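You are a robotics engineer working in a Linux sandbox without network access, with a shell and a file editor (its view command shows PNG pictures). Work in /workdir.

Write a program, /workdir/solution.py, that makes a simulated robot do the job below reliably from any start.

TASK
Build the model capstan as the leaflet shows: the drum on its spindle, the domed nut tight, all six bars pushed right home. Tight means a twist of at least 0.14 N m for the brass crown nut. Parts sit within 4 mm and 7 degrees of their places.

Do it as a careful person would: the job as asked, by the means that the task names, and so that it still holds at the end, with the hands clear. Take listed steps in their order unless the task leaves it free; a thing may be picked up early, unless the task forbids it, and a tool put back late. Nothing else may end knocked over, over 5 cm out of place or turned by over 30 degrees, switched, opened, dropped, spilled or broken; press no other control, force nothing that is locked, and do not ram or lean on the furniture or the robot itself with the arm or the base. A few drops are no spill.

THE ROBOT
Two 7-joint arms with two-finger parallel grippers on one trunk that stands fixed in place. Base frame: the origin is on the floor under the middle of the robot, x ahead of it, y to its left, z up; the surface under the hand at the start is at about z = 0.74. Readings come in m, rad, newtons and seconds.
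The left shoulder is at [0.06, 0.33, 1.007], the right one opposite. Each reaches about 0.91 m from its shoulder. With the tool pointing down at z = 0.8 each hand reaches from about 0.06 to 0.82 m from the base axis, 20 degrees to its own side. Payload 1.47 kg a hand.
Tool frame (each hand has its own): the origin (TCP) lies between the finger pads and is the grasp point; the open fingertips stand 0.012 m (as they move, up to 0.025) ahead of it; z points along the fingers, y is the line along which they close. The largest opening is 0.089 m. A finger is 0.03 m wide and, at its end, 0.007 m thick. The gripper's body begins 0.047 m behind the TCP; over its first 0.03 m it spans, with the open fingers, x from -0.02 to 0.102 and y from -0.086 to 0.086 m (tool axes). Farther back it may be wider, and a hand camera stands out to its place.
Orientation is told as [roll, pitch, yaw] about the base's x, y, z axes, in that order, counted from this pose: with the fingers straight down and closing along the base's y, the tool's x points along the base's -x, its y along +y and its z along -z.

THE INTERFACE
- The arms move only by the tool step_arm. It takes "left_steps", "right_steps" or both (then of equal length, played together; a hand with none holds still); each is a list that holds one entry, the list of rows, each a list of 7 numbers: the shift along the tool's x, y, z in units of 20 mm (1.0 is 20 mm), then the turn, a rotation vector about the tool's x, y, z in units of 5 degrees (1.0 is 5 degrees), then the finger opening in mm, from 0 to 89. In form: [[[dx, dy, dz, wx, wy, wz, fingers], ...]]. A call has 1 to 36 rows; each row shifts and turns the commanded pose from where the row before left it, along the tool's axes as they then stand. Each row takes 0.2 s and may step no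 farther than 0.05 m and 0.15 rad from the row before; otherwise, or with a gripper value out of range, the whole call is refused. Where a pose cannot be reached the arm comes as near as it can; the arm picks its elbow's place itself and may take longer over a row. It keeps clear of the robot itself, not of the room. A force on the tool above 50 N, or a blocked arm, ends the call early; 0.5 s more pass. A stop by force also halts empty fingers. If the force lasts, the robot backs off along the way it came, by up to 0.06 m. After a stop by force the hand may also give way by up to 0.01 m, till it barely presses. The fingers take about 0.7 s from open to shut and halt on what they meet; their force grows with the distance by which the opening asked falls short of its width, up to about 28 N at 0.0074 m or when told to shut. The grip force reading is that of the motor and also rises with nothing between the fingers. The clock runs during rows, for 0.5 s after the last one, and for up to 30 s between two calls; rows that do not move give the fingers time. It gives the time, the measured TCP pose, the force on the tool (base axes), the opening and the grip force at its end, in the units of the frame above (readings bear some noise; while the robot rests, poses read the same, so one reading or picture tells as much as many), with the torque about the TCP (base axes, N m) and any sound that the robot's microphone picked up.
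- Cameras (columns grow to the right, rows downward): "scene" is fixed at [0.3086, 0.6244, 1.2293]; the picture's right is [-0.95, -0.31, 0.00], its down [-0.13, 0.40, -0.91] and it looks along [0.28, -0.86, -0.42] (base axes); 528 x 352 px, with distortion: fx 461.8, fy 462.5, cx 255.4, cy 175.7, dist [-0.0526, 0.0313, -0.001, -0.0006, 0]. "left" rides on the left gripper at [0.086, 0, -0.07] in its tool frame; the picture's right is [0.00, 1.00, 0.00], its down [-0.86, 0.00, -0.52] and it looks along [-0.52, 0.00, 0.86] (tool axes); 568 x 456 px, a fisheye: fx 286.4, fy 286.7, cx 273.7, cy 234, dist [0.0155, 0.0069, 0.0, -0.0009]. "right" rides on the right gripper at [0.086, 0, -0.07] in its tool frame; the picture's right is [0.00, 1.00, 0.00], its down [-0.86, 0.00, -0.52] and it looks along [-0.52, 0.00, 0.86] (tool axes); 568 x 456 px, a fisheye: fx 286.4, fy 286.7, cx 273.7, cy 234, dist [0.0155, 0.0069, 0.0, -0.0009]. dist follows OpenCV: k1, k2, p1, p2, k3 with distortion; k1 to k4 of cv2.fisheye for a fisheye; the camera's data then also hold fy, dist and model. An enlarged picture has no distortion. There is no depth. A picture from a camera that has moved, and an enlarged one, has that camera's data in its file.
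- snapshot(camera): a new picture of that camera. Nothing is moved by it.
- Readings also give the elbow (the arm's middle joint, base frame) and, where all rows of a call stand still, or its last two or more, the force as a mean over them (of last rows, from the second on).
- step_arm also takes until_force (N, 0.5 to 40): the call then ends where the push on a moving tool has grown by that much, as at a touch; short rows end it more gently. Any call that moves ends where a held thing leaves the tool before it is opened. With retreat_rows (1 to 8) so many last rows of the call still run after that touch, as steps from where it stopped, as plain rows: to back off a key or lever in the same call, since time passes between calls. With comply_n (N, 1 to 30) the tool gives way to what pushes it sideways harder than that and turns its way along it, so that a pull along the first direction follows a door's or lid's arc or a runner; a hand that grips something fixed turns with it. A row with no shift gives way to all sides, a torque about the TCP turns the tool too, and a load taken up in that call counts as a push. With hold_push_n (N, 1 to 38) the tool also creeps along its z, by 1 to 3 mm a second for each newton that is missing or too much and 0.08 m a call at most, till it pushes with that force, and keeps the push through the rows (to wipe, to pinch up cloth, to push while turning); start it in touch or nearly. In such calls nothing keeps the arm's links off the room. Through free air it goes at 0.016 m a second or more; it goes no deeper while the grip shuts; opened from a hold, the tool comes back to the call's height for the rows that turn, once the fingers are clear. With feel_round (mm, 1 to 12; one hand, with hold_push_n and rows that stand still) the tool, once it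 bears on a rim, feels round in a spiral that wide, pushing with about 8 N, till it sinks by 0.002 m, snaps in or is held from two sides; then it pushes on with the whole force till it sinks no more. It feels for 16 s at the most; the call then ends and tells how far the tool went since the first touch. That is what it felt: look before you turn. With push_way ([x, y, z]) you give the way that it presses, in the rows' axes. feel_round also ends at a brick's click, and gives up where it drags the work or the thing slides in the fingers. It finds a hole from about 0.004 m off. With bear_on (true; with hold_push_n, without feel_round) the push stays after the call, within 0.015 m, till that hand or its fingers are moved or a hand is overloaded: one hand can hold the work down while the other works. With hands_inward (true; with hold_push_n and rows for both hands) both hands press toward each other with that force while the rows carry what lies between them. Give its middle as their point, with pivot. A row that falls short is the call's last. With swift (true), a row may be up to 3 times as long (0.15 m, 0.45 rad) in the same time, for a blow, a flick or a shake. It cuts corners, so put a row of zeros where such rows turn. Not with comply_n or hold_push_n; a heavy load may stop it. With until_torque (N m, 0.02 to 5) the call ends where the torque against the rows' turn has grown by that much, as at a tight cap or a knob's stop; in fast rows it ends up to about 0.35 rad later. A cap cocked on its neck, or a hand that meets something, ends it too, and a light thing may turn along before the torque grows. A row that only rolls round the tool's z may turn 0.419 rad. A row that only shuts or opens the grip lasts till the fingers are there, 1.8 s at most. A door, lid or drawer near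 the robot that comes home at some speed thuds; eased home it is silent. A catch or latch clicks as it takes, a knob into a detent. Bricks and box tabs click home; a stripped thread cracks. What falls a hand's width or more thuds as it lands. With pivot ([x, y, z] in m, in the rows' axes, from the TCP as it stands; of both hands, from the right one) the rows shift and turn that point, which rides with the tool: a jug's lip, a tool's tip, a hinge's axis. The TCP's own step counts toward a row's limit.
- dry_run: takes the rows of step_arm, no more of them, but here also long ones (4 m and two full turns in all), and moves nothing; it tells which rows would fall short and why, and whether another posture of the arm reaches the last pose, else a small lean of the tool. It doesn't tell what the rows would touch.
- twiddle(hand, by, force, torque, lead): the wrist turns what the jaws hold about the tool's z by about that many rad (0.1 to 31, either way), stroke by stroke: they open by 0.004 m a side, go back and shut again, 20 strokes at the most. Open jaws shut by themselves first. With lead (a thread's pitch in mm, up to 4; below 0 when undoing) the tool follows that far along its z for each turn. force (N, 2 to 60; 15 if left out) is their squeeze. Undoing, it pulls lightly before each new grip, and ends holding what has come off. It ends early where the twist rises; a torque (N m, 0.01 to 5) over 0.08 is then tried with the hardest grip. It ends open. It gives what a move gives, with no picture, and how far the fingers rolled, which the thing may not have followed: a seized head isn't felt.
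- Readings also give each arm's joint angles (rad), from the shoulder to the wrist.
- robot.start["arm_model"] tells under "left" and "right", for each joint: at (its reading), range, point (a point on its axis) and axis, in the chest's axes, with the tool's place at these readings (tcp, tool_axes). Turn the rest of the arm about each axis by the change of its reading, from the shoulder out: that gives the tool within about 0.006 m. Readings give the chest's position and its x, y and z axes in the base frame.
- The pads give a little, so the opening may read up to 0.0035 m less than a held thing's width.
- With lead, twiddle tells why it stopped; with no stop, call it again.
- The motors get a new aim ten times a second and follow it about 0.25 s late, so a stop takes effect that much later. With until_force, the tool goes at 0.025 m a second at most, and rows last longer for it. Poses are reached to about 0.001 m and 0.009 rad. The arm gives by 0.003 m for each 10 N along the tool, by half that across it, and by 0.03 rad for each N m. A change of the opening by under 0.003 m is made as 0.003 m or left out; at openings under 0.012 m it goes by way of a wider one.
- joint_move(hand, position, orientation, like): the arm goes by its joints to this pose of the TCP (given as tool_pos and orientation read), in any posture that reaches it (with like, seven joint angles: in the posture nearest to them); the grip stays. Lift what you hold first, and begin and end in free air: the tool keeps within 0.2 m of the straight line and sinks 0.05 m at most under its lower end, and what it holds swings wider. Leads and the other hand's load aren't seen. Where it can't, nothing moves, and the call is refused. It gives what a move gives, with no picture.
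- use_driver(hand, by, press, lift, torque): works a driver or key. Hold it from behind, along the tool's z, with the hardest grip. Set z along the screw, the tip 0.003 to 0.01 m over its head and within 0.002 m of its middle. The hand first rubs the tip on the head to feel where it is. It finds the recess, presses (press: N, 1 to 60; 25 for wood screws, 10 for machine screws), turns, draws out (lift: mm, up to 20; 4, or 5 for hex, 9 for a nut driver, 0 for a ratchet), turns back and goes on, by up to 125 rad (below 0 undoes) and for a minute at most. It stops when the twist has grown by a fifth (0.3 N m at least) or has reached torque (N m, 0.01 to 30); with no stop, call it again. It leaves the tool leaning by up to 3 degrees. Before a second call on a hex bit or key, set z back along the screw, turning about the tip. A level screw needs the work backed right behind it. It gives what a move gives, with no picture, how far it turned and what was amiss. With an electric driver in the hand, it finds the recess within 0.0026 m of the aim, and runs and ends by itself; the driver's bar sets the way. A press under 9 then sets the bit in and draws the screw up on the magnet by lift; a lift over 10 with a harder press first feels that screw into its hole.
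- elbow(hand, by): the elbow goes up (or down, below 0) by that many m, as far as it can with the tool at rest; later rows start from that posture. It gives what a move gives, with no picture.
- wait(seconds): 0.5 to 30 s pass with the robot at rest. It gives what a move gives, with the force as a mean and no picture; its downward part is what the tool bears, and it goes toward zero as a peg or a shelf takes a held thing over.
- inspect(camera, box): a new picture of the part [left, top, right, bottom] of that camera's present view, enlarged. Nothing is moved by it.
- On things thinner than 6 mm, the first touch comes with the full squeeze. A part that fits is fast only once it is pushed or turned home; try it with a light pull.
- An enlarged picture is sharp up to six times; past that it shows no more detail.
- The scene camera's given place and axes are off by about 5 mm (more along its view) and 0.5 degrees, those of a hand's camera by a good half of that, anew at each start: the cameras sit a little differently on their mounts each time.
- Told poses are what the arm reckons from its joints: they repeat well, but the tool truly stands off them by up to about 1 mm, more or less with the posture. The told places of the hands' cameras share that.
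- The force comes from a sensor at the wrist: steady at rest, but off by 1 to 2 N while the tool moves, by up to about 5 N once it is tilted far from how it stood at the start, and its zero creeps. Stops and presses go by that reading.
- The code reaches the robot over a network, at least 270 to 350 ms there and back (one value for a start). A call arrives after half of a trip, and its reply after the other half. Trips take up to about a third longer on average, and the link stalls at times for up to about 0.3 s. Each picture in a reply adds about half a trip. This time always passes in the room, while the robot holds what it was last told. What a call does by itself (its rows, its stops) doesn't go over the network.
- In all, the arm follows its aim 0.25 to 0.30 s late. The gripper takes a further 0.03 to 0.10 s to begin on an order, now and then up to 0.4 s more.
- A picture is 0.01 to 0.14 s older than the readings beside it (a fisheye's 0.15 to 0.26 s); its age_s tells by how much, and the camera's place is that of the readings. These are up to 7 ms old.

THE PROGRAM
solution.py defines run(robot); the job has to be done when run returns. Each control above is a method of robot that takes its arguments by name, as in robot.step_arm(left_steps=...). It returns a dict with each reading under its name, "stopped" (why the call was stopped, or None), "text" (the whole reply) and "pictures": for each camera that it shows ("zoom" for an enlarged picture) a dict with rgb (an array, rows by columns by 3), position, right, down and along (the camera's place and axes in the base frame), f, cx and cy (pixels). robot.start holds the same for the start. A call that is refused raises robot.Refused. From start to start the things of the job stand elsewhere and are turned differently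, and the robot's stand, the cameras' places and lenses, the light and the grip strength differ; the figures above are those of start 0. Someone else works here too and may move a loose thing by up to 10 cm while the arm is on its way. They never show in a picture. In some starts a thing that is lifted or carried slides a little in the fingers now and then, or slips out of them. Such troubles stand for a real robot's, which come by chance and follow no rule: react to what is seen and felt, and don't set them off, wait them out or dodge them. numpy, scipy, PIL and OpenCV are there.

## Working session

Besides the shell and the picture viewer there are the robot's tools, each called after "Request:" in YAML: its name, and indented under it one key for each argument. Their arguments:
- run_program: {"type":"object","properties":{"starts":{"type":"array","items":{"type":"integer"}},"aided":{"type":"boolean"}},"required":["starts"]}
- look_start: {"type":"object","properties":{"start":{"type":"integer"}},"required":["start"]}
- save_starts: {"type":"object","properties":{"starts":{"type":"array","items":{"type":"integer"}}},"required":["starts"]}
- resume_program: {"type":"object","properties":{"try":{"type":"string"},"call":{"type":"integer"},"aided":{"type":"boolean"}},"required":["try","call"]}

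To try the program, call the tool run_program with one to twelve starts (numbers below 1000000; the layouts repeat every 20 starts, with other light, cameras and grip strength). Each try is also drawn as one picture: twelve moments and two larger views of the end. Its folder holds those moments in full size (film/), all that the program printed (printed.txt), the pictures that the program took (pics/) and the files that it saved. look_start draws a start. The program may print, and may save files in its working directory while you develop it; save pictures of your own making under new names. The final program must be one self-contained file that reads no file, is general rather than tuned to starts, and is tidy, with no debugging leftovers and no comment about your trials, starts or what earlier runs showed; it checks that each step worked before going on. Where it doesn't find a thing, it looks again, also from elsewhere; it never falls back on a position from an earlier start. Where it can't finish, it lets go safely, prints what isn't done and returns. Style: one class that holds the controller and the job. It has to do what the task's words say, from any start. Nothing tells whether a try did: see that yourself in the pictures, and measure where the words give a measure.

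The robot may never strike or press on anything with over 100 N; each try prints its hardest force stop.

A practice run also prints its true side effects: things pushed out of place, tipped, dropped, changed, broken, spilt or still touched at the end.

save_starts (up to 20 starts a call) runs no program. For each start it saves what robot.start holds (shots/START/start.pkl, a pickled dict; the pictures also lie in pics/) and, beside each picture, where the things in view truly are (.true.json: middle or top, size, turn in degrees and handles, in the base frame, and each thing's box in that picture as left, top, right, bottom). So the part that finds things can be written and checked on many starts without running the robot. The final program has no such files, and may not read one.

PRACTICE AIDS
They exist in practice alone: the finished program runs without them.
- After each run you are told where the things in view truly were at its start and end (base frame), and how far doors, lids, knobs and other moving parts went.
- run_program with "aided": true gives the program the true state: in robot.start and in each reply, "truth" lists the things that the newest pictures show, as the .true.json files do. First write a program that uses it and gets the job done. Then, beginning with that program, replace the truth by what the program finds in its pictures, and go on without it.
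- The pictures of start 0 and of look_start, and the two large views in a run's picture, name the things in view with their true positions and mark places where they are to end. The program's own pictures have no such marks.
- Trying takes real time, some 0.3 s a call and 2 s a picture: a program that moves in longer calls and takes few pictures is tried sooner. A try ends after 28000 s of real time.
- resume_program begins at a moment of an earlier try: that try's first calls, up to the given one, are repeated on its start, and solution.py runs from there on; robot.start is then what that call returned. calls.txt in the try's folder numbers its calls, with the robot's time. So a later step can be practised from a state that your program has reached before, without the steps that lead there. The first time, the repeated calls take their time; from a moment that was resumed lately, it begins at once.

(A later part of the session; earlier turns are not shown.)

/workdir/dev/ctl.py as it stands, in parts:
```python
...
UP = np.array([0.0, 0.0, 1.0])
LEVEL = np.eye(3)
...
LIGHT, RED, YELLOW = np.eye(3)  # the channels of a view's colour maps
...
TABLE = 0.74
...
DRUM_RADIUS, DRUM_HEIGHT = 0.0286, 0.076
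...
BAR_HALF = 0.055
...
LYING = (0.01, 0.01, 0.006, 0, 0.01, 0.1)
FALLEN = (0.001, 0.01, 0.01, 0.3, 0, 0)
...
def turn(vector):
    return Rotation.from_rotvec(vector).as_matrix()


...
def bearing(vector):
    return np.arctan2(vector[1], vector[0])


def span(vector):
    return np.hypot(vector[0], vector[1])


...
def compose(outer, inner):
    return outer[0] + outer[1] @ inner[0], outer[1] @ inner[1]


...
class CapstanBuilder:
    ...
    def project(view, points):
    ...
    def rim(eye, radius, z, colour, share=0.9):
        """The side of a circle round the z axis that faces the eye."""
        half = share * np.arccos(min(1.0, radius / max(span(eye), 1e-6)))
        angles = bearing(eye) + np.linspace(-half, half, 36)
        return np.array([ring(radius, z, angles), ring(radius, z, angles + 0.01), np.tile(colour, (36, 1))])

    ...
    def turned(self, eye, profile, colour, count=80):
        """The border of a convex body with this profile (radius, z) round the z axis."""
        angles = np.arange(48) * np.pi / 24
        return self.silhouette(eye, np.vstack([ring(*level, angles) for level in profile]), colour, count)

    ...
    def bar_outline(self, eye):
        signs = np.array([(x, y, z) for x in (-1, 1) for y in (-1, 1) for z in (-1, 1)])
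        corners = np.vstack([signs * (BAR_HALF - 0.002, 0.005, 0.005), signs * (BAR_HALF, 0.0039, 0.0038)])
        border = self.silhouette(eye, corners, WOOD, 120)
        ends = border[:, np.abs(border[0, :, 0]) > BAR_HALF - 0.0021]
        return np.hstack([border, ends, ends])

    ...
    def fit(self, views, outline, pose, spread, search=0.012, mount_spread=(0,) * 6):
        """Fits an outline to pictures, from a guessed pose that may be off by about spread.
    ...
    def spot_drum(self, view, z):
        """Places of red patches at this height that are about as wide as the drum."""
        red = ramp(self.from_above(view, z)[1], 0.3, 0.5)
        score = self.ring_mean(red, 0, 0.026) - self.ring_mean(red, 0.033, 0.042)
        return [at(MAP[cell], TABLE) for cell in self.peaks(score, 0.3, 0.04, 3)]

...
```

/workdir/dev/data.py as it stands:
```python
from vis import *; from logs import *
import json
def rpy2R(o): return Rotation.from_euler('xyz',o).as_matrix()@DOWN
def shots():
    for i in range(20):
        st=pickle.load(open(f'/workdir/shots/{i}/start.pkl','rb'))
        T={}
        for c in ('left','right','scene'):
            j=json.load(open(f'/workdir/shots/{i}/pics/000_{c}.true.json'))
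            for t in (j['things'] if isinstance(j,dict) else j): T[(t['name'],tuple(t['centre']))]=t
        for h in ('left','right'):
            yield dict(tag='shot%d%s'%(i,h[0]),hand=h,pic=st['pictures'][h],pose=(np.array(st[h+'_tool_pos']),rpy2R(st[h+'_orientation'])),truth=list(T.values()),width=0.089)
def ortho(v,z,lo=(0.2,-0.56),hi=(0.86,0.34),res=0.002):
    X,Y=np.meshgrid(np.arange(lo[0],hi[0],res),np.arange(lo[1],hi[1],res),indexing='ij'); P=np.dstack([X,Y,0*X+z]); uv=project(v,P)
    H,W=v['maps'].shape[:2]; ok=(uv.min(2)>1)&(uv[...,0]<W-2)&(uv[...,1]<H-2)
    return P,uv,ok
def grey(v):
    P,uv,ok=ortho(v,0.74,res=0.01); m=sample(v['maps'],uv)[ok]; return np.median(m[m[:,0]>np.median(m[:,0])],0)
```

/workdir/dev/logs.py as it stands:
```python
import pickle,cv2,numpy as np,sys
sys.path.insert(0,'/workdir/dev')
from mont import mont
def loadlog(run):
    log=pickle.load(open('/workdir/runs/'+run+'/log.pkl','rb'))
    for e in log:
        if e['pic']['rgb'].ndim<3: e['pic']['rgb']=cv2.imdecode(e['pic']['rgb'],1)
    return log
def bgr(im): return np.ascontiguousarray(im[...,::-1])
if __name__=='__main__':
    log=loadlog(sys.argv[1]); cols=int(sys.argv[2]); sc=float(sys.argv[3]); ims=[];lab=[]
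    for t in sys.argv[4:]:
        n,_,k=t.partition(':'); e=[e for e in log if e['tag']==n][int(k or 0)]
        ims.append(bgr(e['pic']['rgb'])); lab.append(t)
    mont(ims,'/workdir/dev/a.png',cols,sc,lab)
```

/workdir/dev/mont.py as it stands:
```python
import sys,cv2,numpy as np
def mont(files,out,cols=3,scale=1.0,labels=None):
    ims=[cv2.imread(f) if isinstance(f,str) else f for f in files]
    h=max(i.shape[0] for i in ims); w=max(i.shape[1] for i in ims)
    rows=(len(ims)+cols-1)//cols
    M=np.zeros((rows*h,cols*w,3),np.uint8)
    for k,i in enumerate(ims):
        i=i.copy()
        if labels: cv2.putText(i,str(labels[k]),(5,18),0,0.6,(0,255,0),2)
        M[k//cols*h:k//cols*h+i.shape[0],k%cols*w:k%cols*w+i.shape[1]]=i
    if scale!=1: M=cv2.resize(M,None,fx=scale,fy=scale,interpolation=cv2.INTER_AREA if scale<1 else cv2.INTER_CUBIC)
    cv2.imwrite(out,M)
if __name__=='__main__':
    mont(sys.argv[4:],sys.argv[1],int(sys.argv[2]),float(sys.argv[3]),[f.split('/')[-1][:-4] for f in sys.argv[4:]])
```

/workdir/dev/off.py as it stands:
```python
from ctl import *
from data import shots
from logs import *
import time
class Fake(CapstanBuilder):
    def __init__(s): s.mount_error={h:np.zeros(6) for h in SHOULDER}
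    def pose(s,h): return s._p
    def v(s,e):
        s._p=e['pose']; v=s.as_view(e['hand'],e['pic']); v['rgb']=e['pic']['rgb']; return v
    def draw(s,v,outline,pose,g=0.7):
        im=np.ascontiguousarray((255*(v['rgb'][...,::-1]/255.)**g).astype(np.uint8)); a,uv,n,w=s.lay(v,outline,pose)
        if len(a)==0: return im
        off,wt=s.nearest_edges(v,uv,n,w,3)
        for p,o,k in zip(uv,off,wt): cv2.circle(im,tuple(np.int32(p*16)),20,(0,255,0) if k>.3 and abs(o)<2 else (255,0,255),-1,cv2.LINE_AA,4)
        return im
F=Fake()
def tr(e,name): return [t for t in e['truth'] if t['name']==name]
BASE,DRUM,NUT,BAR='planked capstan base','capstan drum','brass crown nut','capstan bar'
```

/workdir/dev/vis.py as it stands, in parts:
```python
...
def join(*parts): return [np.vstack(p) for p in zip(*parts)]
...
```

Request:
resume_program:
  try: "031_start4"
  call: 76
  aided: true

```text
start 4: the program ran to its end; ended at 150 s after 22 calls; force stops 0; side effects: none; picture: runs/037_start4/film.png
truly, at the start (base frame, m): planked capstan base middle [0.645, -0.122, 0.798], turned 80.0 degrees; capstan drum middle [0.661, 0.088, 0.778], turned -113.0 degrees; capstan bar middle [0.453, -0.395, 0.757], turned -62.0 degrees; capstan bar middle [0.491, -0.377, 0.757], turned -67.0 degrees; capstan bar middle [0.529, -0.359, 0.757], turned -63.0 degrees; capstan bar middle [0.567, -0.341, 0.757], turned -61.0 degrees; capstan bar middle [0.604, -0.322, 0.757], turned -66.0 degrees; capstan bar middle [0.642, -0.304, 0.757], turned -64.0 degrees; brass crown nut middle [0.435, -0.154, 0.748], turned 35.0 degrees; bar rest middle [0.548, -0.35, 0.746], turned -64.0 degrees; safety goggles middle [0.2, -0.75, 0.987], turned -180.0 degrees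; orange funnel middle [0.558, 0.21, 0.761], turned -90.0 degrees
truly, at the end (base frame, m): planked capstan base middle [0.645, -0.122, 0.798], turned 80.0 degrees; capstan drum middle [0.702, 0.041, 0.768], turned -93.0 degrees; capstan bar middle [0.453, -0.395, 0.757], turned -62.0 degrees; capstan bar middle [0.491, -0.377, 0.757], turned -67.0 degrees; capstan bar middle [0.529, -0.359, 0.757], turned -63.0 degrees; capstan bar middle [0.567, -0.341, 0.757], turned -61.0 degrees; capstan bar middle [0.604, -0.322, 0.757], turned -66.0 degrees; capstan bar middle [0.642, -0.304, 0.757], turned -64.0 degrees; brass crown nut middle [0.435, -0.154, 0.748], turned 35.0 degrees; bar rest middle [0.548, -0.35, 0.746], turned -64.0 degrees; orange funnel middle [0.558, 0.21, 0.761], turned -90.0 degrees; brass thumb nut middle [0.623, 0.21, 0.748], turned 90.0 degrees; brass thumb nut middle [0.685, 0.21, 0.748], turned 90.0 degrees; towing winch middle [0.491, 0.285, 0.753], turned -96.0 degrees; ballast bar middle [0.553, 0.285, 0.748], turned -93.0 degrees; ballast bar middle [0.603, 0.285, 0.748], turned -87.0 degrees
```

Request:
resume_program:
  try: "031_start5"
  call: 24
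  aided: true

```text
start 5: the program ran to its end; ended at 73 s after 22 calls; force stops 0; side effects: none; picture: runs/038_start5/film.png
truly, at the start (base frame, m): planked capstan base middle [0.456, 0.025, 0.798], turned 92.0 degrees; capstan drum middle [0.444, 0.178, 0.778], turned -67.0 degrees; capstan bar middle [0.388, -0.189, 0.757], turned -87.0 degrees; capstan bar middle [0.43, -0.188, 0.757], turned -92.0 degrees; capstan bar middle [0.472, -0.187, 0.757], turned -88.0 degrees; capstan bar middle [0.514, -0.186, 0.757], turned -86.0 degrees; capstan bar middle [0.556, -0.185, 0.757], turned -91.0 degrees; capstan bar middle [0.598, -0.184, 0.757], turned -89.0 degrees; brass crown nut middle [0.295, -0.192, 0.748], turned 12.0 degrees; orange funnel middle [0.458, 0.31, 0.761], turned -90.0 degrees; brass thumb nut middle [0.523, 0.31, 0.748], turned 90.0 degrees; bar rest middle [0.493, -0.186, 0.746], turned -89.0 degrees; capstan leaflet middle [0.786, 0.058, 0.873], turned -91.0 degrees; brass thumb nut middle [0.585, 0.31, 0.748], turned 90.0 degrees; ballast bar middle [0.453, 0.385, 0.748], turned -93.0 degrees; ballast bar middle [0.503, 0.385, 0.748], turned -87.0 degrees
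truly, at the end (base frame, m): planked capstan base middle [0.456, 0.025, 0.798], turned 92.0 degrees; capstan drum middle [0.445, 0.196, 0.768], turned -67.0 degrees; capstan bar middle [0.388, -0.189, 0.757], turned -87.0 degrees; capstan bar middle [0.43, -0.188, 0.757], turned -92.0 degrees; capstan bar middle [0.472, -0.187, 0.757], turned -88.0 degrees; capstan bar middle [0.514, -0.186, 0.757], turned -86.0 degrees; capstan bar middle [0.556, -0.185, 0.757], turned -91.0 degrees; capstan bar middle [0.598, -0.184, 0.757], turned -89.0 degrees; brass crown nut middle [0.295, -0.192, 0.748], turned 12.0 degrees; bar rest middle [0.493, -0.186, 0.746], turned -89.0 degrees; capstan leaflet middle [0.786, 0.058, 0.873], turned -91.0 degrees; orange funnel middle [0.458, 0.31, 0.761], turned -90.0 degrees; brass thumb nut middle [0.523, 0.31, 0.748], turned 90.0 degrees; brass thumb nut middle [0.585, 0.31, 0.748], turned 90.0 degrees
```

Request:
resume_program:
  try: "031_start6"
  call: 38
  aided: true

```text
start 6: the program ran to its end; ended at 93 s after 21 calls; force stops 0; side effects: none; picture: runs/039_start6/film.png
truly, at the start (base frame, m): planked capstan base middle [0.631, -0.075, 0.798], turned -63.0 degrees; capstan drum middle [0.577, 0.109, 0.778], turned -55.0 degrees; capstan bar middle [0.442, -0.271, 0.757], turned -112.0 degrees; capstan bar middle [0.48, -0.288, 0.757], turned -117.0 degrees; capstan bar middle [0.518, -0.305, 0.757], turned -113.0 degrees; capstan bar middle [0.557, -0.323, 0.757], turned -111.0 degrees; capstan bar middle [0.595, -0.34, 0.757], turned -116.0 degrees; capstan bar middle [0.633, -0.357, 0.757], turned -114.0 degrees; brass crown nut middle [0.445, -0.098, 0.748], turned -147.0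 degrees; safety goggles middle [0.2, -0.7, 0.987], turned -180.0 degrees; bar rest middle [0.538, -0.314, 0.746], turned -114.0 degrees; orange funnel middle [0.558, 0.26, 0.761], turned -90.0 degrees; brass thumb nut middle [0.623, 0.26, 0.748], turned 90.0 degrees; towing winch middle [0.491, 0.335, 0.753], turned -96.0 degrees; brass thumb nut middle [0.685, 0.26, 0.748], turned 90.0 degrees; ballast bar middle [0.553, 0.335, 0.748], turned -93.0 degrees
truly, at the end (base frame, m): planked capstan base middle [0.631, -0.075, 0.798], turned -63.0 degrees; capstan drum middle [0.5, -0.096, 0.768], turned 22.0 degrees; capstan bar middle [0.442, -0.271, 0.757], turned -112.0 degrees; capstan bar middle [0.48, -0.288, 0.757], turned -117.0 degrees; capstan bar middle [0.518, -0.305, 0.757], turned -113.0 degrees; capstan bar middle [0.557, -0.323, 0.757], turned -111.0 degrees; capstan bar middle [0.595, -0.34, 0.757], turned -116.0 degrees; capstan bar middle [0.633, -0.357, 0.757], turned -114.0 degrees; brass crown nut middle [0.445, -0.098, 0.748], turned -147.0 degrees; bar rest middle [0.538, -0.314, 0.746], turned -114.0 degrees; orange funnel middle [0.558, 0.26, 0.761], turned -90.0 degrees; brass thumb nut middle [0.623, 0.26, 0.748], turned 90.0 degrees; capstan leaflet middle [0.902, -0.054, 0.873], turned -96.0 degrees; brass thumb nut middle [0.685, 0.26, 0.748], turned 90.0 degrees
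```

```bash
cd /workdir/dev; cat > d2.py <<'E'
from off import *
import sys
class G(Fake):
    def fallen_outline(s, eye):
        bands = [s.rim(eye, DRUM_RADIUS, z, side * YELLOW) for z, side in ((0.0526, 1), (0.0580, -1), (0.0678, 1), (0.0728, -1))]
        head = s.turned(eye, [(DRUM_RADIUS, 0.051), (0.0289, 0.0731), (0.0253, DRUM_HEIGHT)], RED + YELLOW)
        body = s.turned(eye, [(0.0258, 0.006), (0.019, 0.05)], RED)
        foot = s.turned(eye, [(0.0268, 0), (0.0268, 0.006)], -LIGHT - RED)
        flank = body[:, (body[0,:,2] > 0.007) & (body[0,:,2] < 0.04)]
        return np.hstack([*bands, head[:, head[0,:,2] > 0.0512], flank, flank, flank, foot[:, ::2]])
F=G(); ims=[];lab=[]
for run in ['034_start1','035_start0','036_start2','037_start4','038_start5','039_start6']:
    log=loadlog(run); n=0
    for i,e in enumerate(log):
        if e['tag']!='lookW' or not tr(e,DRUM) or tr(e,DRUM)[0]['tilt']<80: continue
        n+=1
        if n==1 or n>5: continue
        v=F.v(e); c=np.array(tr(e,DRUM)[0]['centre']); t0=time.time(); out=[]
        for place in F.spot_drum(v,TABLE+0.04):
            guesses = [compose((place + DRUM_RADIUS * UP, turn(yaw * UP) @ turn([0, 1.535, 0])), (-0.04 * UP, LEVEL)) for yaw in np.arange(18) * np.pi / 9]
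            fits = [F.fit([v], F.fallen_outline, g, FALLEN, 0.02) for g in guesses]
            p,q,_=max(fits,key=lambda r:r[1]); m=p[0]+0.038*p[1][:,2]
            others=max([f[1] for f in fits if f[0][1][:,2]@p[1][:,2]<0.9])
            out.append('spot%.0f q%.2f/%.2f e%.1f yaw%.0f'%(span(place-c)*1000,q,others,span(m-c)*1000,np.degrees(bearing(p[1][:,2]))))
            if span(place-c)<0.05:
                im=F.draw(v,F.fallen_outline,p); u=F.project(v,c).astype(int); im=cv2.copyMakeBorder(im,70,70,70,70,0)[u[1]:u[1]+140,u[0]:u[0]+140]
                ims.append(cv2.resize(im,None,fx=2,fy=2)); lab.append('%s %d q%.2f'%(run[-1],i,q))
        print(run,i,' | '.join(out),'%.1fs'%(time.time()-t0))
mont(ims,'a.png',6,1,lab)
E
python d2.py
```

```text
Traceback (most recent call last):
  File "/workdir/dev/d2.py", line 29, in <module>
    mont(ims,'a.png',6,1,lab)
    ~~~~^^^^^^^^^^^^^^^^^^^^^
  File "/workdir/dev/mont.py", line 4, in mont
    h=max(i.shape[0] for i in ims); w=max(i.shape[1] for i in ims)
ValueError: max() iterable argument is empty
```

```bash
cd /workdir/dev; python -c "
from off import *
print([e['tag'] for e in loadlog('035_start0')])"; sed -i "s/e\['tag'\]!='lookW'/e['pic'].get('model')!='fisheye' or not e['truth']/" d2.py; python d2.py
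```

```text
['__init__W', '__init__W', 'findW', 'find_base', 'runW', 'run', 'run', 'runW', 'run', 'run', 'runW', 'run', 'run', 'runW', 'run', 'run']
034_start1 6 spot20 q0.91/0.35 e4.0 yaw109 | spot437 q0.37/0.36 e425.7 yaw-88 2.4s
034_start1 11 spot20 q0.91/0.36 e4.0 yaw110 1.1s
034_start1 14 spot7 q0.89/0.36 e3.4 yaw110 1.4s
034_start1 18 spot36 q0.85/0.38 e4.6 yaw105 | spot372 q0.27/0.24 e397.8 yaw19 | spot288 q0.25/0.25 e275.0 yaw-56 2.6s
035_start0 4 spot16 q0.75/0.37 e7.0 yaw8 | spot201 q0.39/0.35 e189.5 yaw141 1.2s
035_start0 7 spot19 q0.81/0.41 e5.1 yaw8 | spot22 q0.77/0.29 e4.9 yaw8 | spot183 q0.31/0.31 e185.9 yaw137 2.5s
035_start0 10 spot17 q0.54/0.38 e8.4 yaw8 | spot286 q0.39/0.38 e271.5 yaw-87 2.4s
035_start0 13 spot21 q0.65/0.44 e8.4 yaw10 | spot277 q0.33/0.29 e300.4 yaw145 | spot272 q0.40/0.37 e259.1 yaw-82 3.7s
036_start2 4 spot40 q0.68/0.39 e1.0 yaw-134 | spot15 q0.60/0.34 e1.5 yaw-134 | spot432 q0.38/0.33 e429.3 yaw72 3.8s
036_start2 7 spot34 q0.76/0.45 e2.2 yaw-134 | spot13 q0.75/0.36 e2.8 yaw-134 2.7s
036_start2 10 spot17 q0.60/0.37 e3.5 yaw-132 | spot45 q0.68/0.35 e4.9 yaw-135 | spot441 q0.40/0.39 e474.9 yaw-27 3.4s
036_start2 13 spot52 q0.26/0.21 e34.2 yaw-44 1.3s
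037_start4 4 spot16 q0.73/0.42 e3.6 yaw-1 | spot330 q0.34/0.31 e348.2 yaw-28 | spot363 q0.32/0.32 e357.6 yaw-169 2.4s
037_start4 7 spot16 q0.90/0.35 e3.0 yaw-2 | spot327 q0.35/0.31 e321.1 yaw-115 1.6s
037_start4 10 spot16 q0.32/0.29 e4.7 yaw-4 | spot503 q0.24/0.24 e525.8 yaw6 1.6s
037_start4 13 spot15 q0.73/0.40 e6.2 yaw-2 | spot324 q0.34/0.34 e347.1 yaw4 | spot360 q0.34/0.33 e347.5 yaw7 2.6s
038_start5 4 spot9 q0.79/0.32 e7.5 yaw92 1.0s
038_start5 7 spot12 q0.75/0.31 e8.0 yaw91 1.4s
038_start5 10 spot7 q0.75/0.36 e3.9 yaw90 | spot414 q0.39/0.36 e407.1 yaw67 | spot392 q0.37/0.35 e363.0 yaw-38 2.1s
038_start5 13 spot9 q0.69/0.48 e10.4 yaw92 | spot407 q0.38/0.35 e422.9 yaw-0 1.2s
039_start6 4 spot17 q0.82/0.41 e3.6 yaw-57 | spot379 q0.35/0.34 e412.8 yaw-23 1.2s
039_start6 7  0.1s
039_start6 9 spot30 q0.60/0.37 e5.2 yaw-55 | spot389 q0.43/0.41 e387.0 yaw-113 | spot12 q0.60/0.36 e3.1 yaw-57 3.1s
039_start6 12 spot18 q0.93/0.37 e4.0 yaw-55 | spot494 q0.31/0.29 e536.4 yaw11 1.9s
```

```bash
cd /workdir/dev; for s in 9 10 11 13; do echo == $s; grep -A7 DROP ../runs/032_start$s/events.txt | tail -9 | cut -c1-170; tail -3 ../runs/032_start$s/calls.txt | tr '\n' ' '; done; f=""; for s in 9 10 11 13; do f="$f $(ls ../runs/032_start$s/pics/*_right.png | tail -1)"; done; python mont.py a.png 2 1.3 $f
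```

```text
== 9
 137.1 DROP brass crown nut from [ 0.563 -0.053  0.875] (0.132 off axis) -> ([0.568, -0.053, 0.748], 'tilt', 0, 'moved 0.005 axis 0.128')
 137.1 PROBLEM dropped on purpose ['mount_nut', 'place_nut', 'sight_base', 'travel', 'travel', 'go', 'follow'] [0.5631, -0.0535, 0.9008] [0.0, 0.002, -2.983] [0.262, 0.41
 145.8 #26 sight_base capstan q0.81 [ 0.6926 -0.0249  0.7692] err [ 0.8  1.4 -0.2] tilt 0/0.0 
 145.8 #27 nut_height dome q0.03 [ 0.6926 -0.0249  0.8468] err [ -18.3 -126.  -107.3] tilt 0/0.0 
 145.8 #29 find_nut nut q0.95 [ 0.5667 -0.0536  0.7399] err [0.5 1.3 0.1] tilt 0/0.0 
 145.8 shine 1.06
 154.5 #30 close_up nut q0.85 [ 0.5671 -0.0537  0.7401] err [-1.   0.5 -0.1] tilt 0/0.0 
 169.8 > go heard: thud [0.6893, -0.0272, 0.9074] [-0.1, 0.0, -0.1]
 175.3 DROP brass crown nut from [ 0.689 -0.026  0.879] (0.004 off axis) -> ([0.638, -0.026, 0.773], 'tilt', 0, 'moved 0.051 axis 0.055')
85 175.3 s step_arm 86 175.6 s snapshot 87 176.2 s snapshot == 10
 126.2 DROP brass crown nut from [0.39  0.014 0.88 ] (0.061 off axis) -> ([0.3, 0.049, 0.748], 'tilt', 180, 'moved 0.096 axis 0.154')
60 126.2 s step_arm 61 126.4 s snapshot 62 126.9 s snapshot == 11
 111.0 DROP brass crown nut from [ 0.372 -0.211  0.875] (0.200 off axis) -> ([0.373, -0.211, 0.748], 'tilt', 0, 'moved 0.001 axis 0.199')
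 111.0 PROBLEM dropped on purpose ['mount_nut', 'place_nut', 'sight_base', 'travel', 'travel', 'go', 'follow'] [0.3722, -0.2119, 0.9022] [-0.002, 0.0, 1.557] [0.112, -0.3
 117.8 #25 sight_base capstan q0.87 [ 0.5468 -0.1143  0.7689] err [ 1.3 -0.7  0.1] tilt 0/0.0 
 117.8 #26 nut_height dome q0.02 [ 0.5468 -0.1143  0.8469] err [ -89.2 -177.4 -107.4] tilt 0/0.0 
 117.8 #28 find_nut nut q0.97 [ 0.3711 -0.2123  0.7384] err [1.2 2.  1.6] tilt 0/0.0 
 117.8 shine 1.24
 124.5 #29 close_up nut q0.84 [ 0.373  -0.2115  0.7401] err [ 0.5  0.  -0.1] tilt 0/0.0 
 146.5 DROP brass crown nut from [ 0.546 -0.115  0.876] (0.001 off axis) -> ([0.528, -0.115, 0.853], 'tilt', 0, 'moved 0.018 axis 0.019')
78 146.5 s step_arm 79 146.8 s snapshot 80 147.3 s snapshot == 13
 138.4 DROP brass crown nut from [ 0.678 -0.013  0.88 ] (0.007 off axis) -> ([0.584, -0.015, 0.748], 'tilt', 0, 'moved 0.094 axis 0.101')
 138.4 PROBLEM dropped on purpose ['mount_nut', 'place_nut', 'sight_base', 'travel', 'travel', 'go', 'follow'] [0.6783, -0.0131, 0.9071] [-0.004, -0.005, 1.672] [0.342, 0
 143.5 #26 sight_base capstan q0.75 [ 0.6855 -0.013   0.7691] err [-1.1  0.4 -0.1] tilt 0/0.0 
 143.5 #27 nut_height dome q0.00 [ 0.6855 -0.013   0.849 ] err [   7.9 -100.6 -109.5] tilt 0/0.0 
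 143.5 #29 find_nut nut q0.70 [ 0.5842 -0.0134  0.7402] err [-1.6 -0.4 -0.2] tilt 0/0.0 
 143.5 shine 1.09
 149.0 #30 close_up nut q0.73 [ 0.5842 -0.0142  0.7401] err [-0.7 -0.3 -0.1] tilt 0/0.0 
 156.9 > follow stopped in row 6 (right hand): [0.5853, -0.0141, 0.7877] [-0.8, -0.3, 1.3]
234 379.3 s step_arm 235 381.3 s step_arm 236 384.4 s step_arm 
```

View /workdir/dev/a.png

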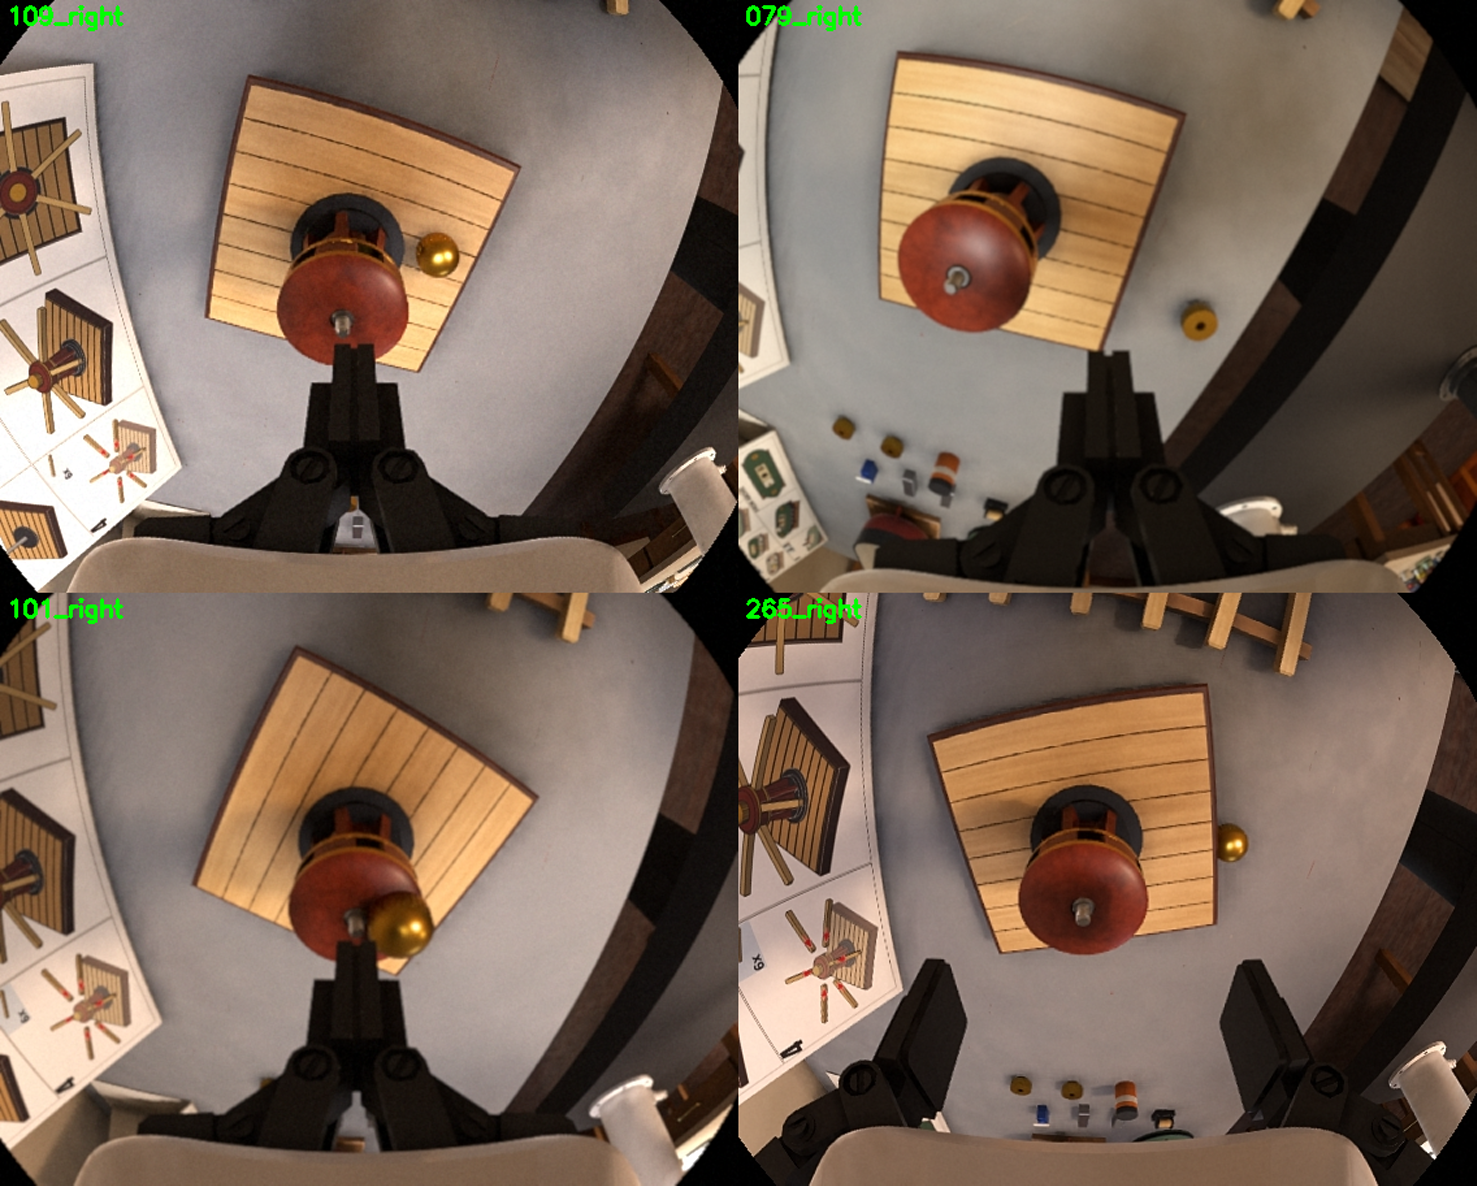

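```bash
cd /workdir/dev; for s in 14 15 16 17 18 19; do echo == $s; grep DROP ../runs/033_start$s/events.txt | cut -c1-170; done; echo; grep -H "slipped out\|left the tool\|leaves the tool" ../runs/0{1,2}*/events.txt | grep PROBLEM | cut -c9-230
```

```text
== 14
 402.9 DROP capstan bar from [ 0.436 -0.284  0.88 ] (0.200 off axis) -> None
 441.8 DROP capstan bar from [ 0.473 -0.167  0.885] (0.085 off axis) -> ([0.487, -0.265, 0.755], 'tilt', 12, 'moved 0.099 axis 0.162')
 473.7 DROP capstan bar from [ 0.434 -0.299  0.881] (0.214 off axis) -> ([0.487, -0.265, 0.755], 'tilt', 12, 'moved 0.063 axis 0.162')
== 15
 541.7 DROP capstan bar from [ 0.472 -0.11   0.885] (0.097 off axis) -> ([0.459, -0.213, 0.753], 'tilt', 170, 'moved 0.104 axis 0.194')
 576.1 DROP capstan bar from [ 0.457 -0.098  0.885] (0.098 off axis) -> ([0.389, -0.158, 0.745], 'tilt', 90, 'moved 0.090 axis 0.188')
 613.4 DROP capstan bar from [ 0.442 -0.118  0.879] (0.122 off axis) -> ([0.347, -0.121, 0.745], 'tilt', 90, 'moved 0.095 axis 0.202')
== 16
 583.5 DROP capstan bar from [ 0.368 -0.163  0.885] (0.272 off axis) -> ([0.355, -0.194, 0.745], 'tilt', 0, 'moved 0.034 axis 0.291')
 622.3 DROP capstan bar from [ 0.538 -0.163  0.882] (0.109 off axis) -> ([0.427, -0.164, 0.745], 'tilt', 0, 'moved 0.111 axis 0.214')
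 664.4 DROP capstan bar from [ 0.426 -0.164  0.88 ] (0.215 off axis) -> ([0.425, -0.164, 0.745], 'tilt', 0, 'moved 0.001 axis 0.216')
== 17
 454.7 DROP capstan bar from [ 0.55  -0.153  0.884] (0.120 off axis) -> ([0.508, -0.215, 0.745], 'tilt', 90, 'moved 0.074 axis 0.187')
 488.0 DROP capstan bar from [ 0.584 -0.162  0.88 ] (0.095 off axis) -> ([0.513, -0.214, 0.745], 'tilt', 90, 'moved 0.088 axis 0.183')
 522.8 DROP capstan bar from [ 0.593 -0.155  0.878] (0.083 off axis) -> ([0.55, -0.185, 0.745], 'tilt', 90, 'moved 0.053 axis 0.136')
== 18
 487.3 DROP capstan bar from [ 0.493 -0.272  0.885] (0.273 off axis) -> ([0.523, -0.286, 0.767], 'tilt', 180, 'moved 0.033 axis 0.283')
 533.5 DROP capstan bar from [ 0.532 -0.299  0.883] (0.295 off axis) -> ([0.523, -0.286, 0.767], 'tilt', 180, 'moved 0.016 axis 0.283')
 578.0 DROP capstan bar from [ 0.494 -0.071  0.885] (0.085 off axis) -> ([0.523, -0.286, 0.767], 'tilt', 180, 'moved 0.217 axis 0.283')
== 19
 727.0 DROP capstan bar from [ 0.637 -0.226  0.884] (0.198 off axis) -> None

018_start13/events.txt:  36.6 PROBLEM the part slipped out of the fingers ['mount_drum', 'sight_base', 'travel', 'go', 'follow']
020_start120/events.txt:  37.8 PROBLEM the part slipped out of the fingers ['mount_drum', 'sight_base', 'travel', 'go', 'follow']
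020_start120/events.txt: 512.0 PROBLEM the part slipped out of the fingers ['mount_bars', 'insert_bar', 'sight_base', 'travel', 'go', 'follow']
025_start127/events.txt:  36.8 PROBLEM the part slipped out of the fingers ['mount_drum', 'sight_base', 'travel', 'go', 'follow'] [0.5186, 0.1624, 0.9303] [-0.004, -0.502, 0.203] [0.464, -0.105, -0.054, 2.416, -0.632, 0.49
025_start127/events.txt: 126.3 PROBLEM the part slipped out of the fingers ['mount_nut', 'place_nut', 'sight_base', 'travel', 'go', 'follow'] [0.4195, -0.0346, 0.8871] [0.003, -0.003, 2.688] [0.079, 0.106, 0.62, 2.178, -0.
```

```bash
cd /workdir/dev; grep -h "close_up bar\|held \|PROBLEM" ../runs/033_start15/events.txt | cut -c1-140 | tail -22; echo; grep -h "close_up bar\|PROBLEM" ../runs/033_start14/events.txt | cut -c1-140 | sed -n 1,14p;  grep -h "close_up bar\|PROBLEM" ../runs/033_start18/events.txt | cut -c1-140 | sed -n 1,16p
```

```text
 420.3 held [-0.1  0.4 14.4] slid [ 0.4  0.4 -0.6] [-0.  -0.4  0.1]
 461.8 #54 close_up bar q0.91 [ 0.5321 -0.2596  0.7576] err [ 1.4  1.3 -0.6] tilt 0/0.3 
 481.6 #56 sight_held bar q0.83 [ 0.5771 -0.1434  0.833 ] err [ 0.9  1.4 -0. ] tilt 0/0.4 
 481.6 held [-0.5  1.2 14.3] slid [-0.2  1.2  0.3] [-0.  -0.7  0.1]
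 523.4 #61 close_up bar q0.94 [ 0.6143 -0.2417  0.7576] err [ 1.6  1.  -0.6] tilt 0/0.2 
 541.7 PROBLEM dropped on purpose ['mount_bars', 'insert_bar', 'sight_base', 'travel', 'travel', 'go', 'follow'] [0.4718, -0.1109, 0.9] [-0.
 556.8 #65 close_up bar q0.69 [ 0.4577 -0.2145  0.7632] err [  1.9   0.5 -10.2] tilt 170/0.2 
 576.1 PROBLEM dropped on purpose ['mount_bars', 'insert_bar', 'sight_base', 'travel', 'travel', 'go', 'follow'] [0.4565, -0.0981, 0.8992] [
 593.4 #69 close_up bar q0.85 [ 0.3881 -0.159   0.7449] err [1.4 0.2 0.1] tilt 90/0.1 
 613.4 PROBLEM dropped on purpose ['mount_bars', 'insert_bar', 'sight_base', 'travel', 'travel', 'go', 'follow'] [0.4414, -0.1181, 0.9015] [
 636.0 #73 close_up bar q0.89 [ 0.3459 -0.1214  0.745 ] err [0.7 0.9 0. ] tilt 90/0.0 
 655.5 #75 sight_held bar q0.85 [ 0.5786 -0.1426  0.834 ] err [0.4 0.6 0. ] tilt 90/0.2 
 655.5 held [ 0.2  0.7 20.9] slid [-0.4  0.7 -0.9] [ 0.  -0.1 -0.1]
 698.4 #80 close_up bar q0.78 [ 0.6552 -0.2309  0.756 ] err [-1.2  0.6  1. ] tilt 0/0.3 
 718.9 #82 sight_held bar q0.82 [ 0.5755 -0.1456  0.8356] err [ 0.3  0.7 -0.6] tilt 1/0.9 
 718.9 held [ 1.8  0.7 12.7] slid [ 1.5  0.7 -1.8] [ 0.  -0.8  0. ]
 761.3 #87 close_up bar q0.90 [ 0.5734 -0.2507  0.7577] err [ 0.5  0.8 -0.7] tilt 0/0.2 
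 781.3 #89 sight_held bar q0.83 [ 0.5778 -0.1432  0.8341] err [ 1.   0.7 -0.1] tilt 1/0.5 
 781.3 held [-0.1  0.8 15.5] slid [-0.3  0.8  0.1] [-0.  -0.6  0.1]
 823.4 #94 close_up bar q0.90 [ 0.4876 -0.2696  0.7576] err [ 0.6  1.5 -0.6] tilt 0/0.2 
 842.5 #96 sight_held bar q0.84 [ 0.5785 -0.1425  0.8336] err [ 1.1  1.  -0.6] tilt 0/0.3 
 842.5 held [ 0.1  1.  13.9] slid [-0.3  1.  -0.5] [ 0.  -0.3  0. ]

 383.9 #38 close_up bar q0.93 [ 0.436  -0.305   0.7577] err [ 1.2  0.8 -0.7] tilt 0/0.2 
 402.9 PROBLEM dropped on purpose ['mount_bars', 'insert_bar', 'sight_base', 'travel', 'travel', 'go', 'follow'] [0.4356, -0.2848, 0.8943] [
 421.2 #42 close_up bar q0.92 [ 0.4777 -0.3119  0.7579] err [ 0.9  0.2 -0.9] tilt 0/0.2 
 441.8 PROBLEM dropped on purpose ['mount_bars', 'insert_bar', 'sight_base', 'travel', 'travel', 'go', 'follow'] [0.4728, -0.1686, 0.8992] [
 458.8 #46 close_up bar q0.89 [ 0.4338 -0.3046  0.7579] err [ 0.6  0.1 -0.9] tilt 0/0.2 
 473.7 PROBLEM dropped on purpose ['mount_bars', 'insert_bar', 'sight_base', 'travel', 'travel', 'go', 'follow'] [0.4334, -0.2993, 0.8956] [
 492.6 #50 close_up bar q0.91 [ 0.435  -0.3058  0.7575] err [ 1.   0.8 -0.5] tilt 0/0.1 
 549.7 #56 close_up bar q0.90 [ 0.3947 -0.298   0.7576] err [ 1.   0.2 -0.6] tilt 0/0.1 
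 619.6 #63 close_up bar q0.90 [ 0.6022 -0.3317  0.7576] err [ 0.9  0.7 -0.6] tilt 0/0.2 
 681.6 #70 close_up bar q0.87 [ 0.5606 -0.3251  0.7575] err [ 0.2  0.4 -0.5] tilt 0/0.1 
 744.7 #77 close_up bar q0.93 [ 0.5189 -0.3184  0.7577] err [ 0.5  1.  -0.7] tilt 0/0.2 
 753.5 PROBLEM the fingers met something on their way in ['mount_bars', 'fetch_bar', 'pick', 'grip', 'straddle'] [0.5197, -0.3181, 0.783] [-
 769.2 #81 close_up bar q0.48 [ 0.4848 -0.2655  0.7599] err [-1.3  1.9 -4.9] tilt 13/0.1 
 769.2 PROBLEM the part is no longer where it was seen ['mount_bars', 'fetch_bar', 'close_up'] [0.4851, -0.2645, 0.8253] [0.005, 0.005, 1.98
 354.0 #38 close_up bar q0.90 [ 0.4885 -0.2415  0.7573] err [-0.3  0.7 -0.3] tilt 0/0.1 
 406.9 #44 close_up bar q0.86 [ 0.4491 -0.2268  0.7575] err [-0.9  1.2 -0.5] tilt 0/0.1 
 468.0 #51 close_up bar q0.92 [ 0.6068 -0.2845  0.7574] err [-0.   1.3 -0.4] tilt 0/0.3 
 487.3 PROBLEM dropped on purpose ['mount_bars', 'insert_bar', 'sight_base', 'travel', 'travel', 'go', 'follow'] [0.4942, -0.2721, 0.8989] [
 514.8 #56 close_up bar q0.91 [ 0.6466 -0.2988  0.7576] err [-1.   0.7 -0.6] tilt 0/0.2 
 533.5 PROBLEM dropped on purpose ['mount_bars', 'insert_bar', 'sight_base', 'travel', 'travel', 'go', 'follow'] [0.5321, -0.299, 0.8978] [0
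 556.4 #61 close_up bar q0.89 [ 0.623  -0.2952  0.7573] err [-0.8  0.3 -0.3] tilt 90/0.3 
 578.0 PROBLEM dropped on purpose ['mount_bars', 'insert_bar', 'sight_base', 'travel', 'travel', 'go', 'follow'] [0.4941, -0.0707, 0.8995] [
 598.4 #66 close_up bar q0.90 [ 0.5675 -0.2704  0.7576] err [-0.4  0.6 -0.6] tilt 0/0.2 
 605.3 PROBLEM the fingers met something on their way in ['mount_bars', 'fetch_bar', 'pick', 'grip', 'straddle'] [0.5689, -0.2705, 0.7838] [
 627.0 #71 close_up bar q0.90 [ 0.567  -0.2703  0.7576] err [-0.3  1.1 -0.6] tilt 0/0.3 
 635.0 PROBLEM the fingers met something on their way in ['mount_bars', 'fetch_bar', 'pick', 'grip', 'straddle'] [0.568, -0.2711, 0.7838] [0
 657.3 #76 close_up bar q0.92 [ 0.5667 -0.2702  0.7576] err [-0.6  0.5 -0.6] tilt 0/0.2 
 665.4 PROBLEM the fingers met something on their way in ['mount_bars', 'fetch_bar', 'pick', 'grip', 'straddle'] [0.5675, -0.27, 0.7839] [0.
 687.4 #81 close_up bar q0.89 [ 0.5663 -0.2702  0.7577] err [-0.5  0.9 -0.7] tilt 0/0.2 
 695.6 PROBLEM the fingers met something on their way in ['mount_bars', 'fetch_bar', 'pick', 'grip', 'straddle'] [0.5664, -0.2703, 0.7813] [
```

```bash
cd /workdir/dev; cat > b3.py <<'E'
from off import *
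import glob,os
class G(Fake):
    def whole(s, eye):
        border = s.bar_outline(eye)
        border[2, (np.abs(border[0, :, 0]) > BAR_HALF - 0.001) & (border[0, :, 2] < 0)] = 1.5 * RED + 0.5 * YELLOW
        return border
F=G(); res={}
for run in sorted(glob.glob('../runs/033_*')+glob.glob('../runs/025_*')):
    log=loadlog(os.path.basename(run))
    for i,e in enumerate(log):
        if e['tag']!='close_up' or not e['fits'] or e['fits'][0][0]!='bar_outline': continue
        F.mount_error['right']=e['error']; v=F.v(e); g=e['fits'][0][1]
        t=min(tr(e,BAR),key=lambda t:np.linalg.norm(t['centre']-g[0])); c=np.array(t['centre']); tilted=min(t['tilt']%90,90-t['tilt']%90)>3
        if np.linalg.norm(c-g[0])>0.02: continue
        for name,o,sp in (('old',F.bar_outline,LYING),('whole',F.whole,LYING),('old.1',F.bar_outline,(0.01,0.01,0.006,0,0.1,0.1)),('whole.1',F.whole,(0.01,0.01,0.006,0,0.1,0.1)),('whole.04',F.whole,(0.01,0.01,0.006,0,0.04,0.1))):
            p,q,_=F.fit([v],o,g,sp); err=np.r_[p[1].T@(p[0]-c)*1000,np.degrees(np.arcsin(p[1][2,0])),q]
            if tilted: print(run[-12:],i,name,t['tilt'],err.round(2))
            else: res.setdefault(name,[]).append(err)
for k,r in res.items():
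    r=np.array(r); print(k,len(r),'rms',np.sqrt((r**2).mean(0)).round(2),'max',np.abs(r).max(0).round(2),'minq',r[:,4].min().round(2))
E
python b3.py
```

```text
/033_start14 81 old 13 [-1.35 -1.79  5.23  0.14  0.48]
/033_start14 81 whole 13 [-1.08 -1.78  5.53  0.14  0.47]
/033_start14 81 old.1 13 [ 4.6  -1.83 15.17  7.55  0.68]
/033_start14 81 whole.1 13 [ 4.02 -1.77 14.29  6.78  0.7 ]
/033_start14 81 whole.04 13 [ 0.8  -1.45  9.58  3.07  0.61]
/033_start14 85 old 13 [-1.57 -1.83  4.46  0.15  0.52]
/033_start14 85 whole 13 [-1.2  -1.83  4.81  0.15  0.52]
/033_start14 85 old.1 13 [ 4.66 -1.83 15.11  7.73  0.7 ]
/033_start14 85 whole.1 13 [ 4.5  -1.82 14.7   7.25  0.72]
/033_start14 85 whole.04 13 [ 1.57 -1.73 10.57  3.95  0.62]
/033_start15 65 old 170 [-1.87  0.49  9.96 -0.16  0.69]
/033_start15 65 whole 170 [-2.05  0.51 10.69 -0.13  0.68]
/033_start15 65 old.1 170 [-4.26  0.36  7.02 -8.87  0.8 ]
/033_start15 65 whole.1 170 [-4.27  0.36  7.02 -8.81  0.8 ]
/033_start15 65 whole.04 170 [-1.85  0.51 10.64  0.46  0.7 ]
old 128 rms [0.81 0.77 0.77 0.21 0.89] max [3.12 1.75 1.8  0.34 0.99] minq 0.71
whole 128 rms [0.72 0.76 0.88 0.2  0.9 ] max [1.76 1.69 3.12 0.34 0.98] minq 0.8
old.1 128 rms [1.68 0.78 4.11 2.91 0.93] max [3.58 1.79 7.48 5.08 1.  ] minq 0.83
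whole.1 128 rms [1.81 0.78 4.07 2.66 0.93] max [3.65 1.94 7.44 4.07 0.98] minq 0.82
whole.04 128 rms [1.48 0.78 3.31 2.08 0.93] max [3.25 1.96 6.75 3.33 1.  ] minq 0.82
```

```bash
cd /workdir/dev; cat > b4.py <<'E'
from off import *
import glob,os
class G(Fake):
    def whole(s, eye):
        border = s.bar_outline(eye)
        border[2, (np.abs(border[0, :, 0]) > BAR_HALF - 0.001) & (border[0, :, 2] < 0)] = 1.5 * RED + 0.5 * YELLOW
        return border
F=G(); res={}
for run in sorted(glob.glob('../runs/033_*')+glob.glob('../runs/025_*')):
    log=loadlog(os.path.basename(run))
    for i,e in enumerate(log):
        if e['tag']!='close_up' or not e['fits'] or e['fits'][0][0]!='bar_outline': continue
        F.mount_error['right']=e['error']; w=F.v(log[i-1]); v=F.v(e); g=e['fits'][0][1]
        t=min(tr(e,BAR),key=lambda t:np.linalg.norm(t['centre']-g[0])); c=np.array(t['centre']); tilted=min(t['tilt']%90,90-t['tilt']%90)>3
        if np.linalg.norm(c-g[0])>0.02: continue
        for name,o,vs,sp in (('one',F.whole,[v],LYING),('two',F.whole,[w,v],(0.01,0.01,0.01,0,0.2,0.1)),('twoold',F.bar_outline,[w,v],(0.01,0.01,0.01,0,0.2,0.1)),('wide',F.bar_outline,[w],LYING),('widewhole',F.whole,[w],LYING)):
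            p,q,_=F.fit(vs,o,g,sp); err=np.r_[p[1].T@(p[0]-c)*1000,np.degrees(np.arcsin(p[1][2,0])),q]
            if tilted: print(run[-12:],i,name,t['tilt'],err.round(2))
            else: res.setdefault(name,[]).append(err)
for k,r in res.items():
    r=np.array(r); print(k,len(r),'rms',np.sqrt((r**2).mean(0)).round(2),'max',np.abs(r).max(0).round(2),'minq',np.sort(r[:,4])[:4].round(2))
E
python b4.py
```

```text
/033_start14 81 one 13 [-1.08 -1.78  5.53  0.14  0.47]
/033_start14 81 two 13 [-0.1  -1.74  3.4   5.88  0.64]
/033_start14 81 twoold 13 [-0.31 -1.75  3.36  5.95  0.68]
/033_start14 81 wide 13 [-3.09  1.11 10.67  0.21  0.9 ]
/033_start14 81 widewhole 13 [-3.47  1.6  11.75  0.23  0.85]
/033_start14 85 one 13 [-1.2  -1.83  4.81  0.15  0.52]
/033_start14 85 two 13 [-0.   -1.77  3.82  5.64  0.67]
/033_start14 85 twoold 13 [-0.24 -1.78  3.8   5.71  0.69]
/033_start14 85 wide 13 [-2.83  0.87 10.73  0.21  0.89]
/033_start14 85 widewhole 13 [-3.46  1.53 12.12  0.23  0.85]
/033_start15 65 one 170 [-2.05  0.51 10.69 -0.13  0.68]
/033_start15 65 two 170 [-1.55  0.35  2.45 -5.36  0.86]
/033_start15 65 twoold 170 [-1.51  0.35  3.24 -4.54  0.86]
/033_start15 65 wide 170 [ 5.14  1.33 14.11 -0.21  0.95]
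/033_start15 65 widewhole 170 [ 7.6   1.46 16.32 -0.29  0.95]
one 128 rms [0.72 0.76 0.88 0.2  0.9 ] max [1.76 1.69 3.12 0.34 0.98] minq [0.8  0.81 0.82 0.82]
two 128 rms [1.26 0.77 2.63 1.69 0.92] max [3.14 1.71 6.03 4.16 0.98] minq [0.82 0.84 0.86 0.87]
twoold 128 rms [1.25 0.77 2.81 1.97 0.92] max [3.5  1.67 6.06 4.85 0.98] minq [0.8  0.81 0.82 0.84]
wide 128 rms [2.06 2.09 2.46 0.13 0.95] max [4.87 5.61 6.28 0.38 1.  ] minq [0.85 0.85 0.89 0.9 ]
widewhole 128 rms [1.65 1.44 1.85 0.07 0.95] max [3.62 3.71 4.52 0.26 1.  ] minq [0.85 0.85 0.89 0.89]
```

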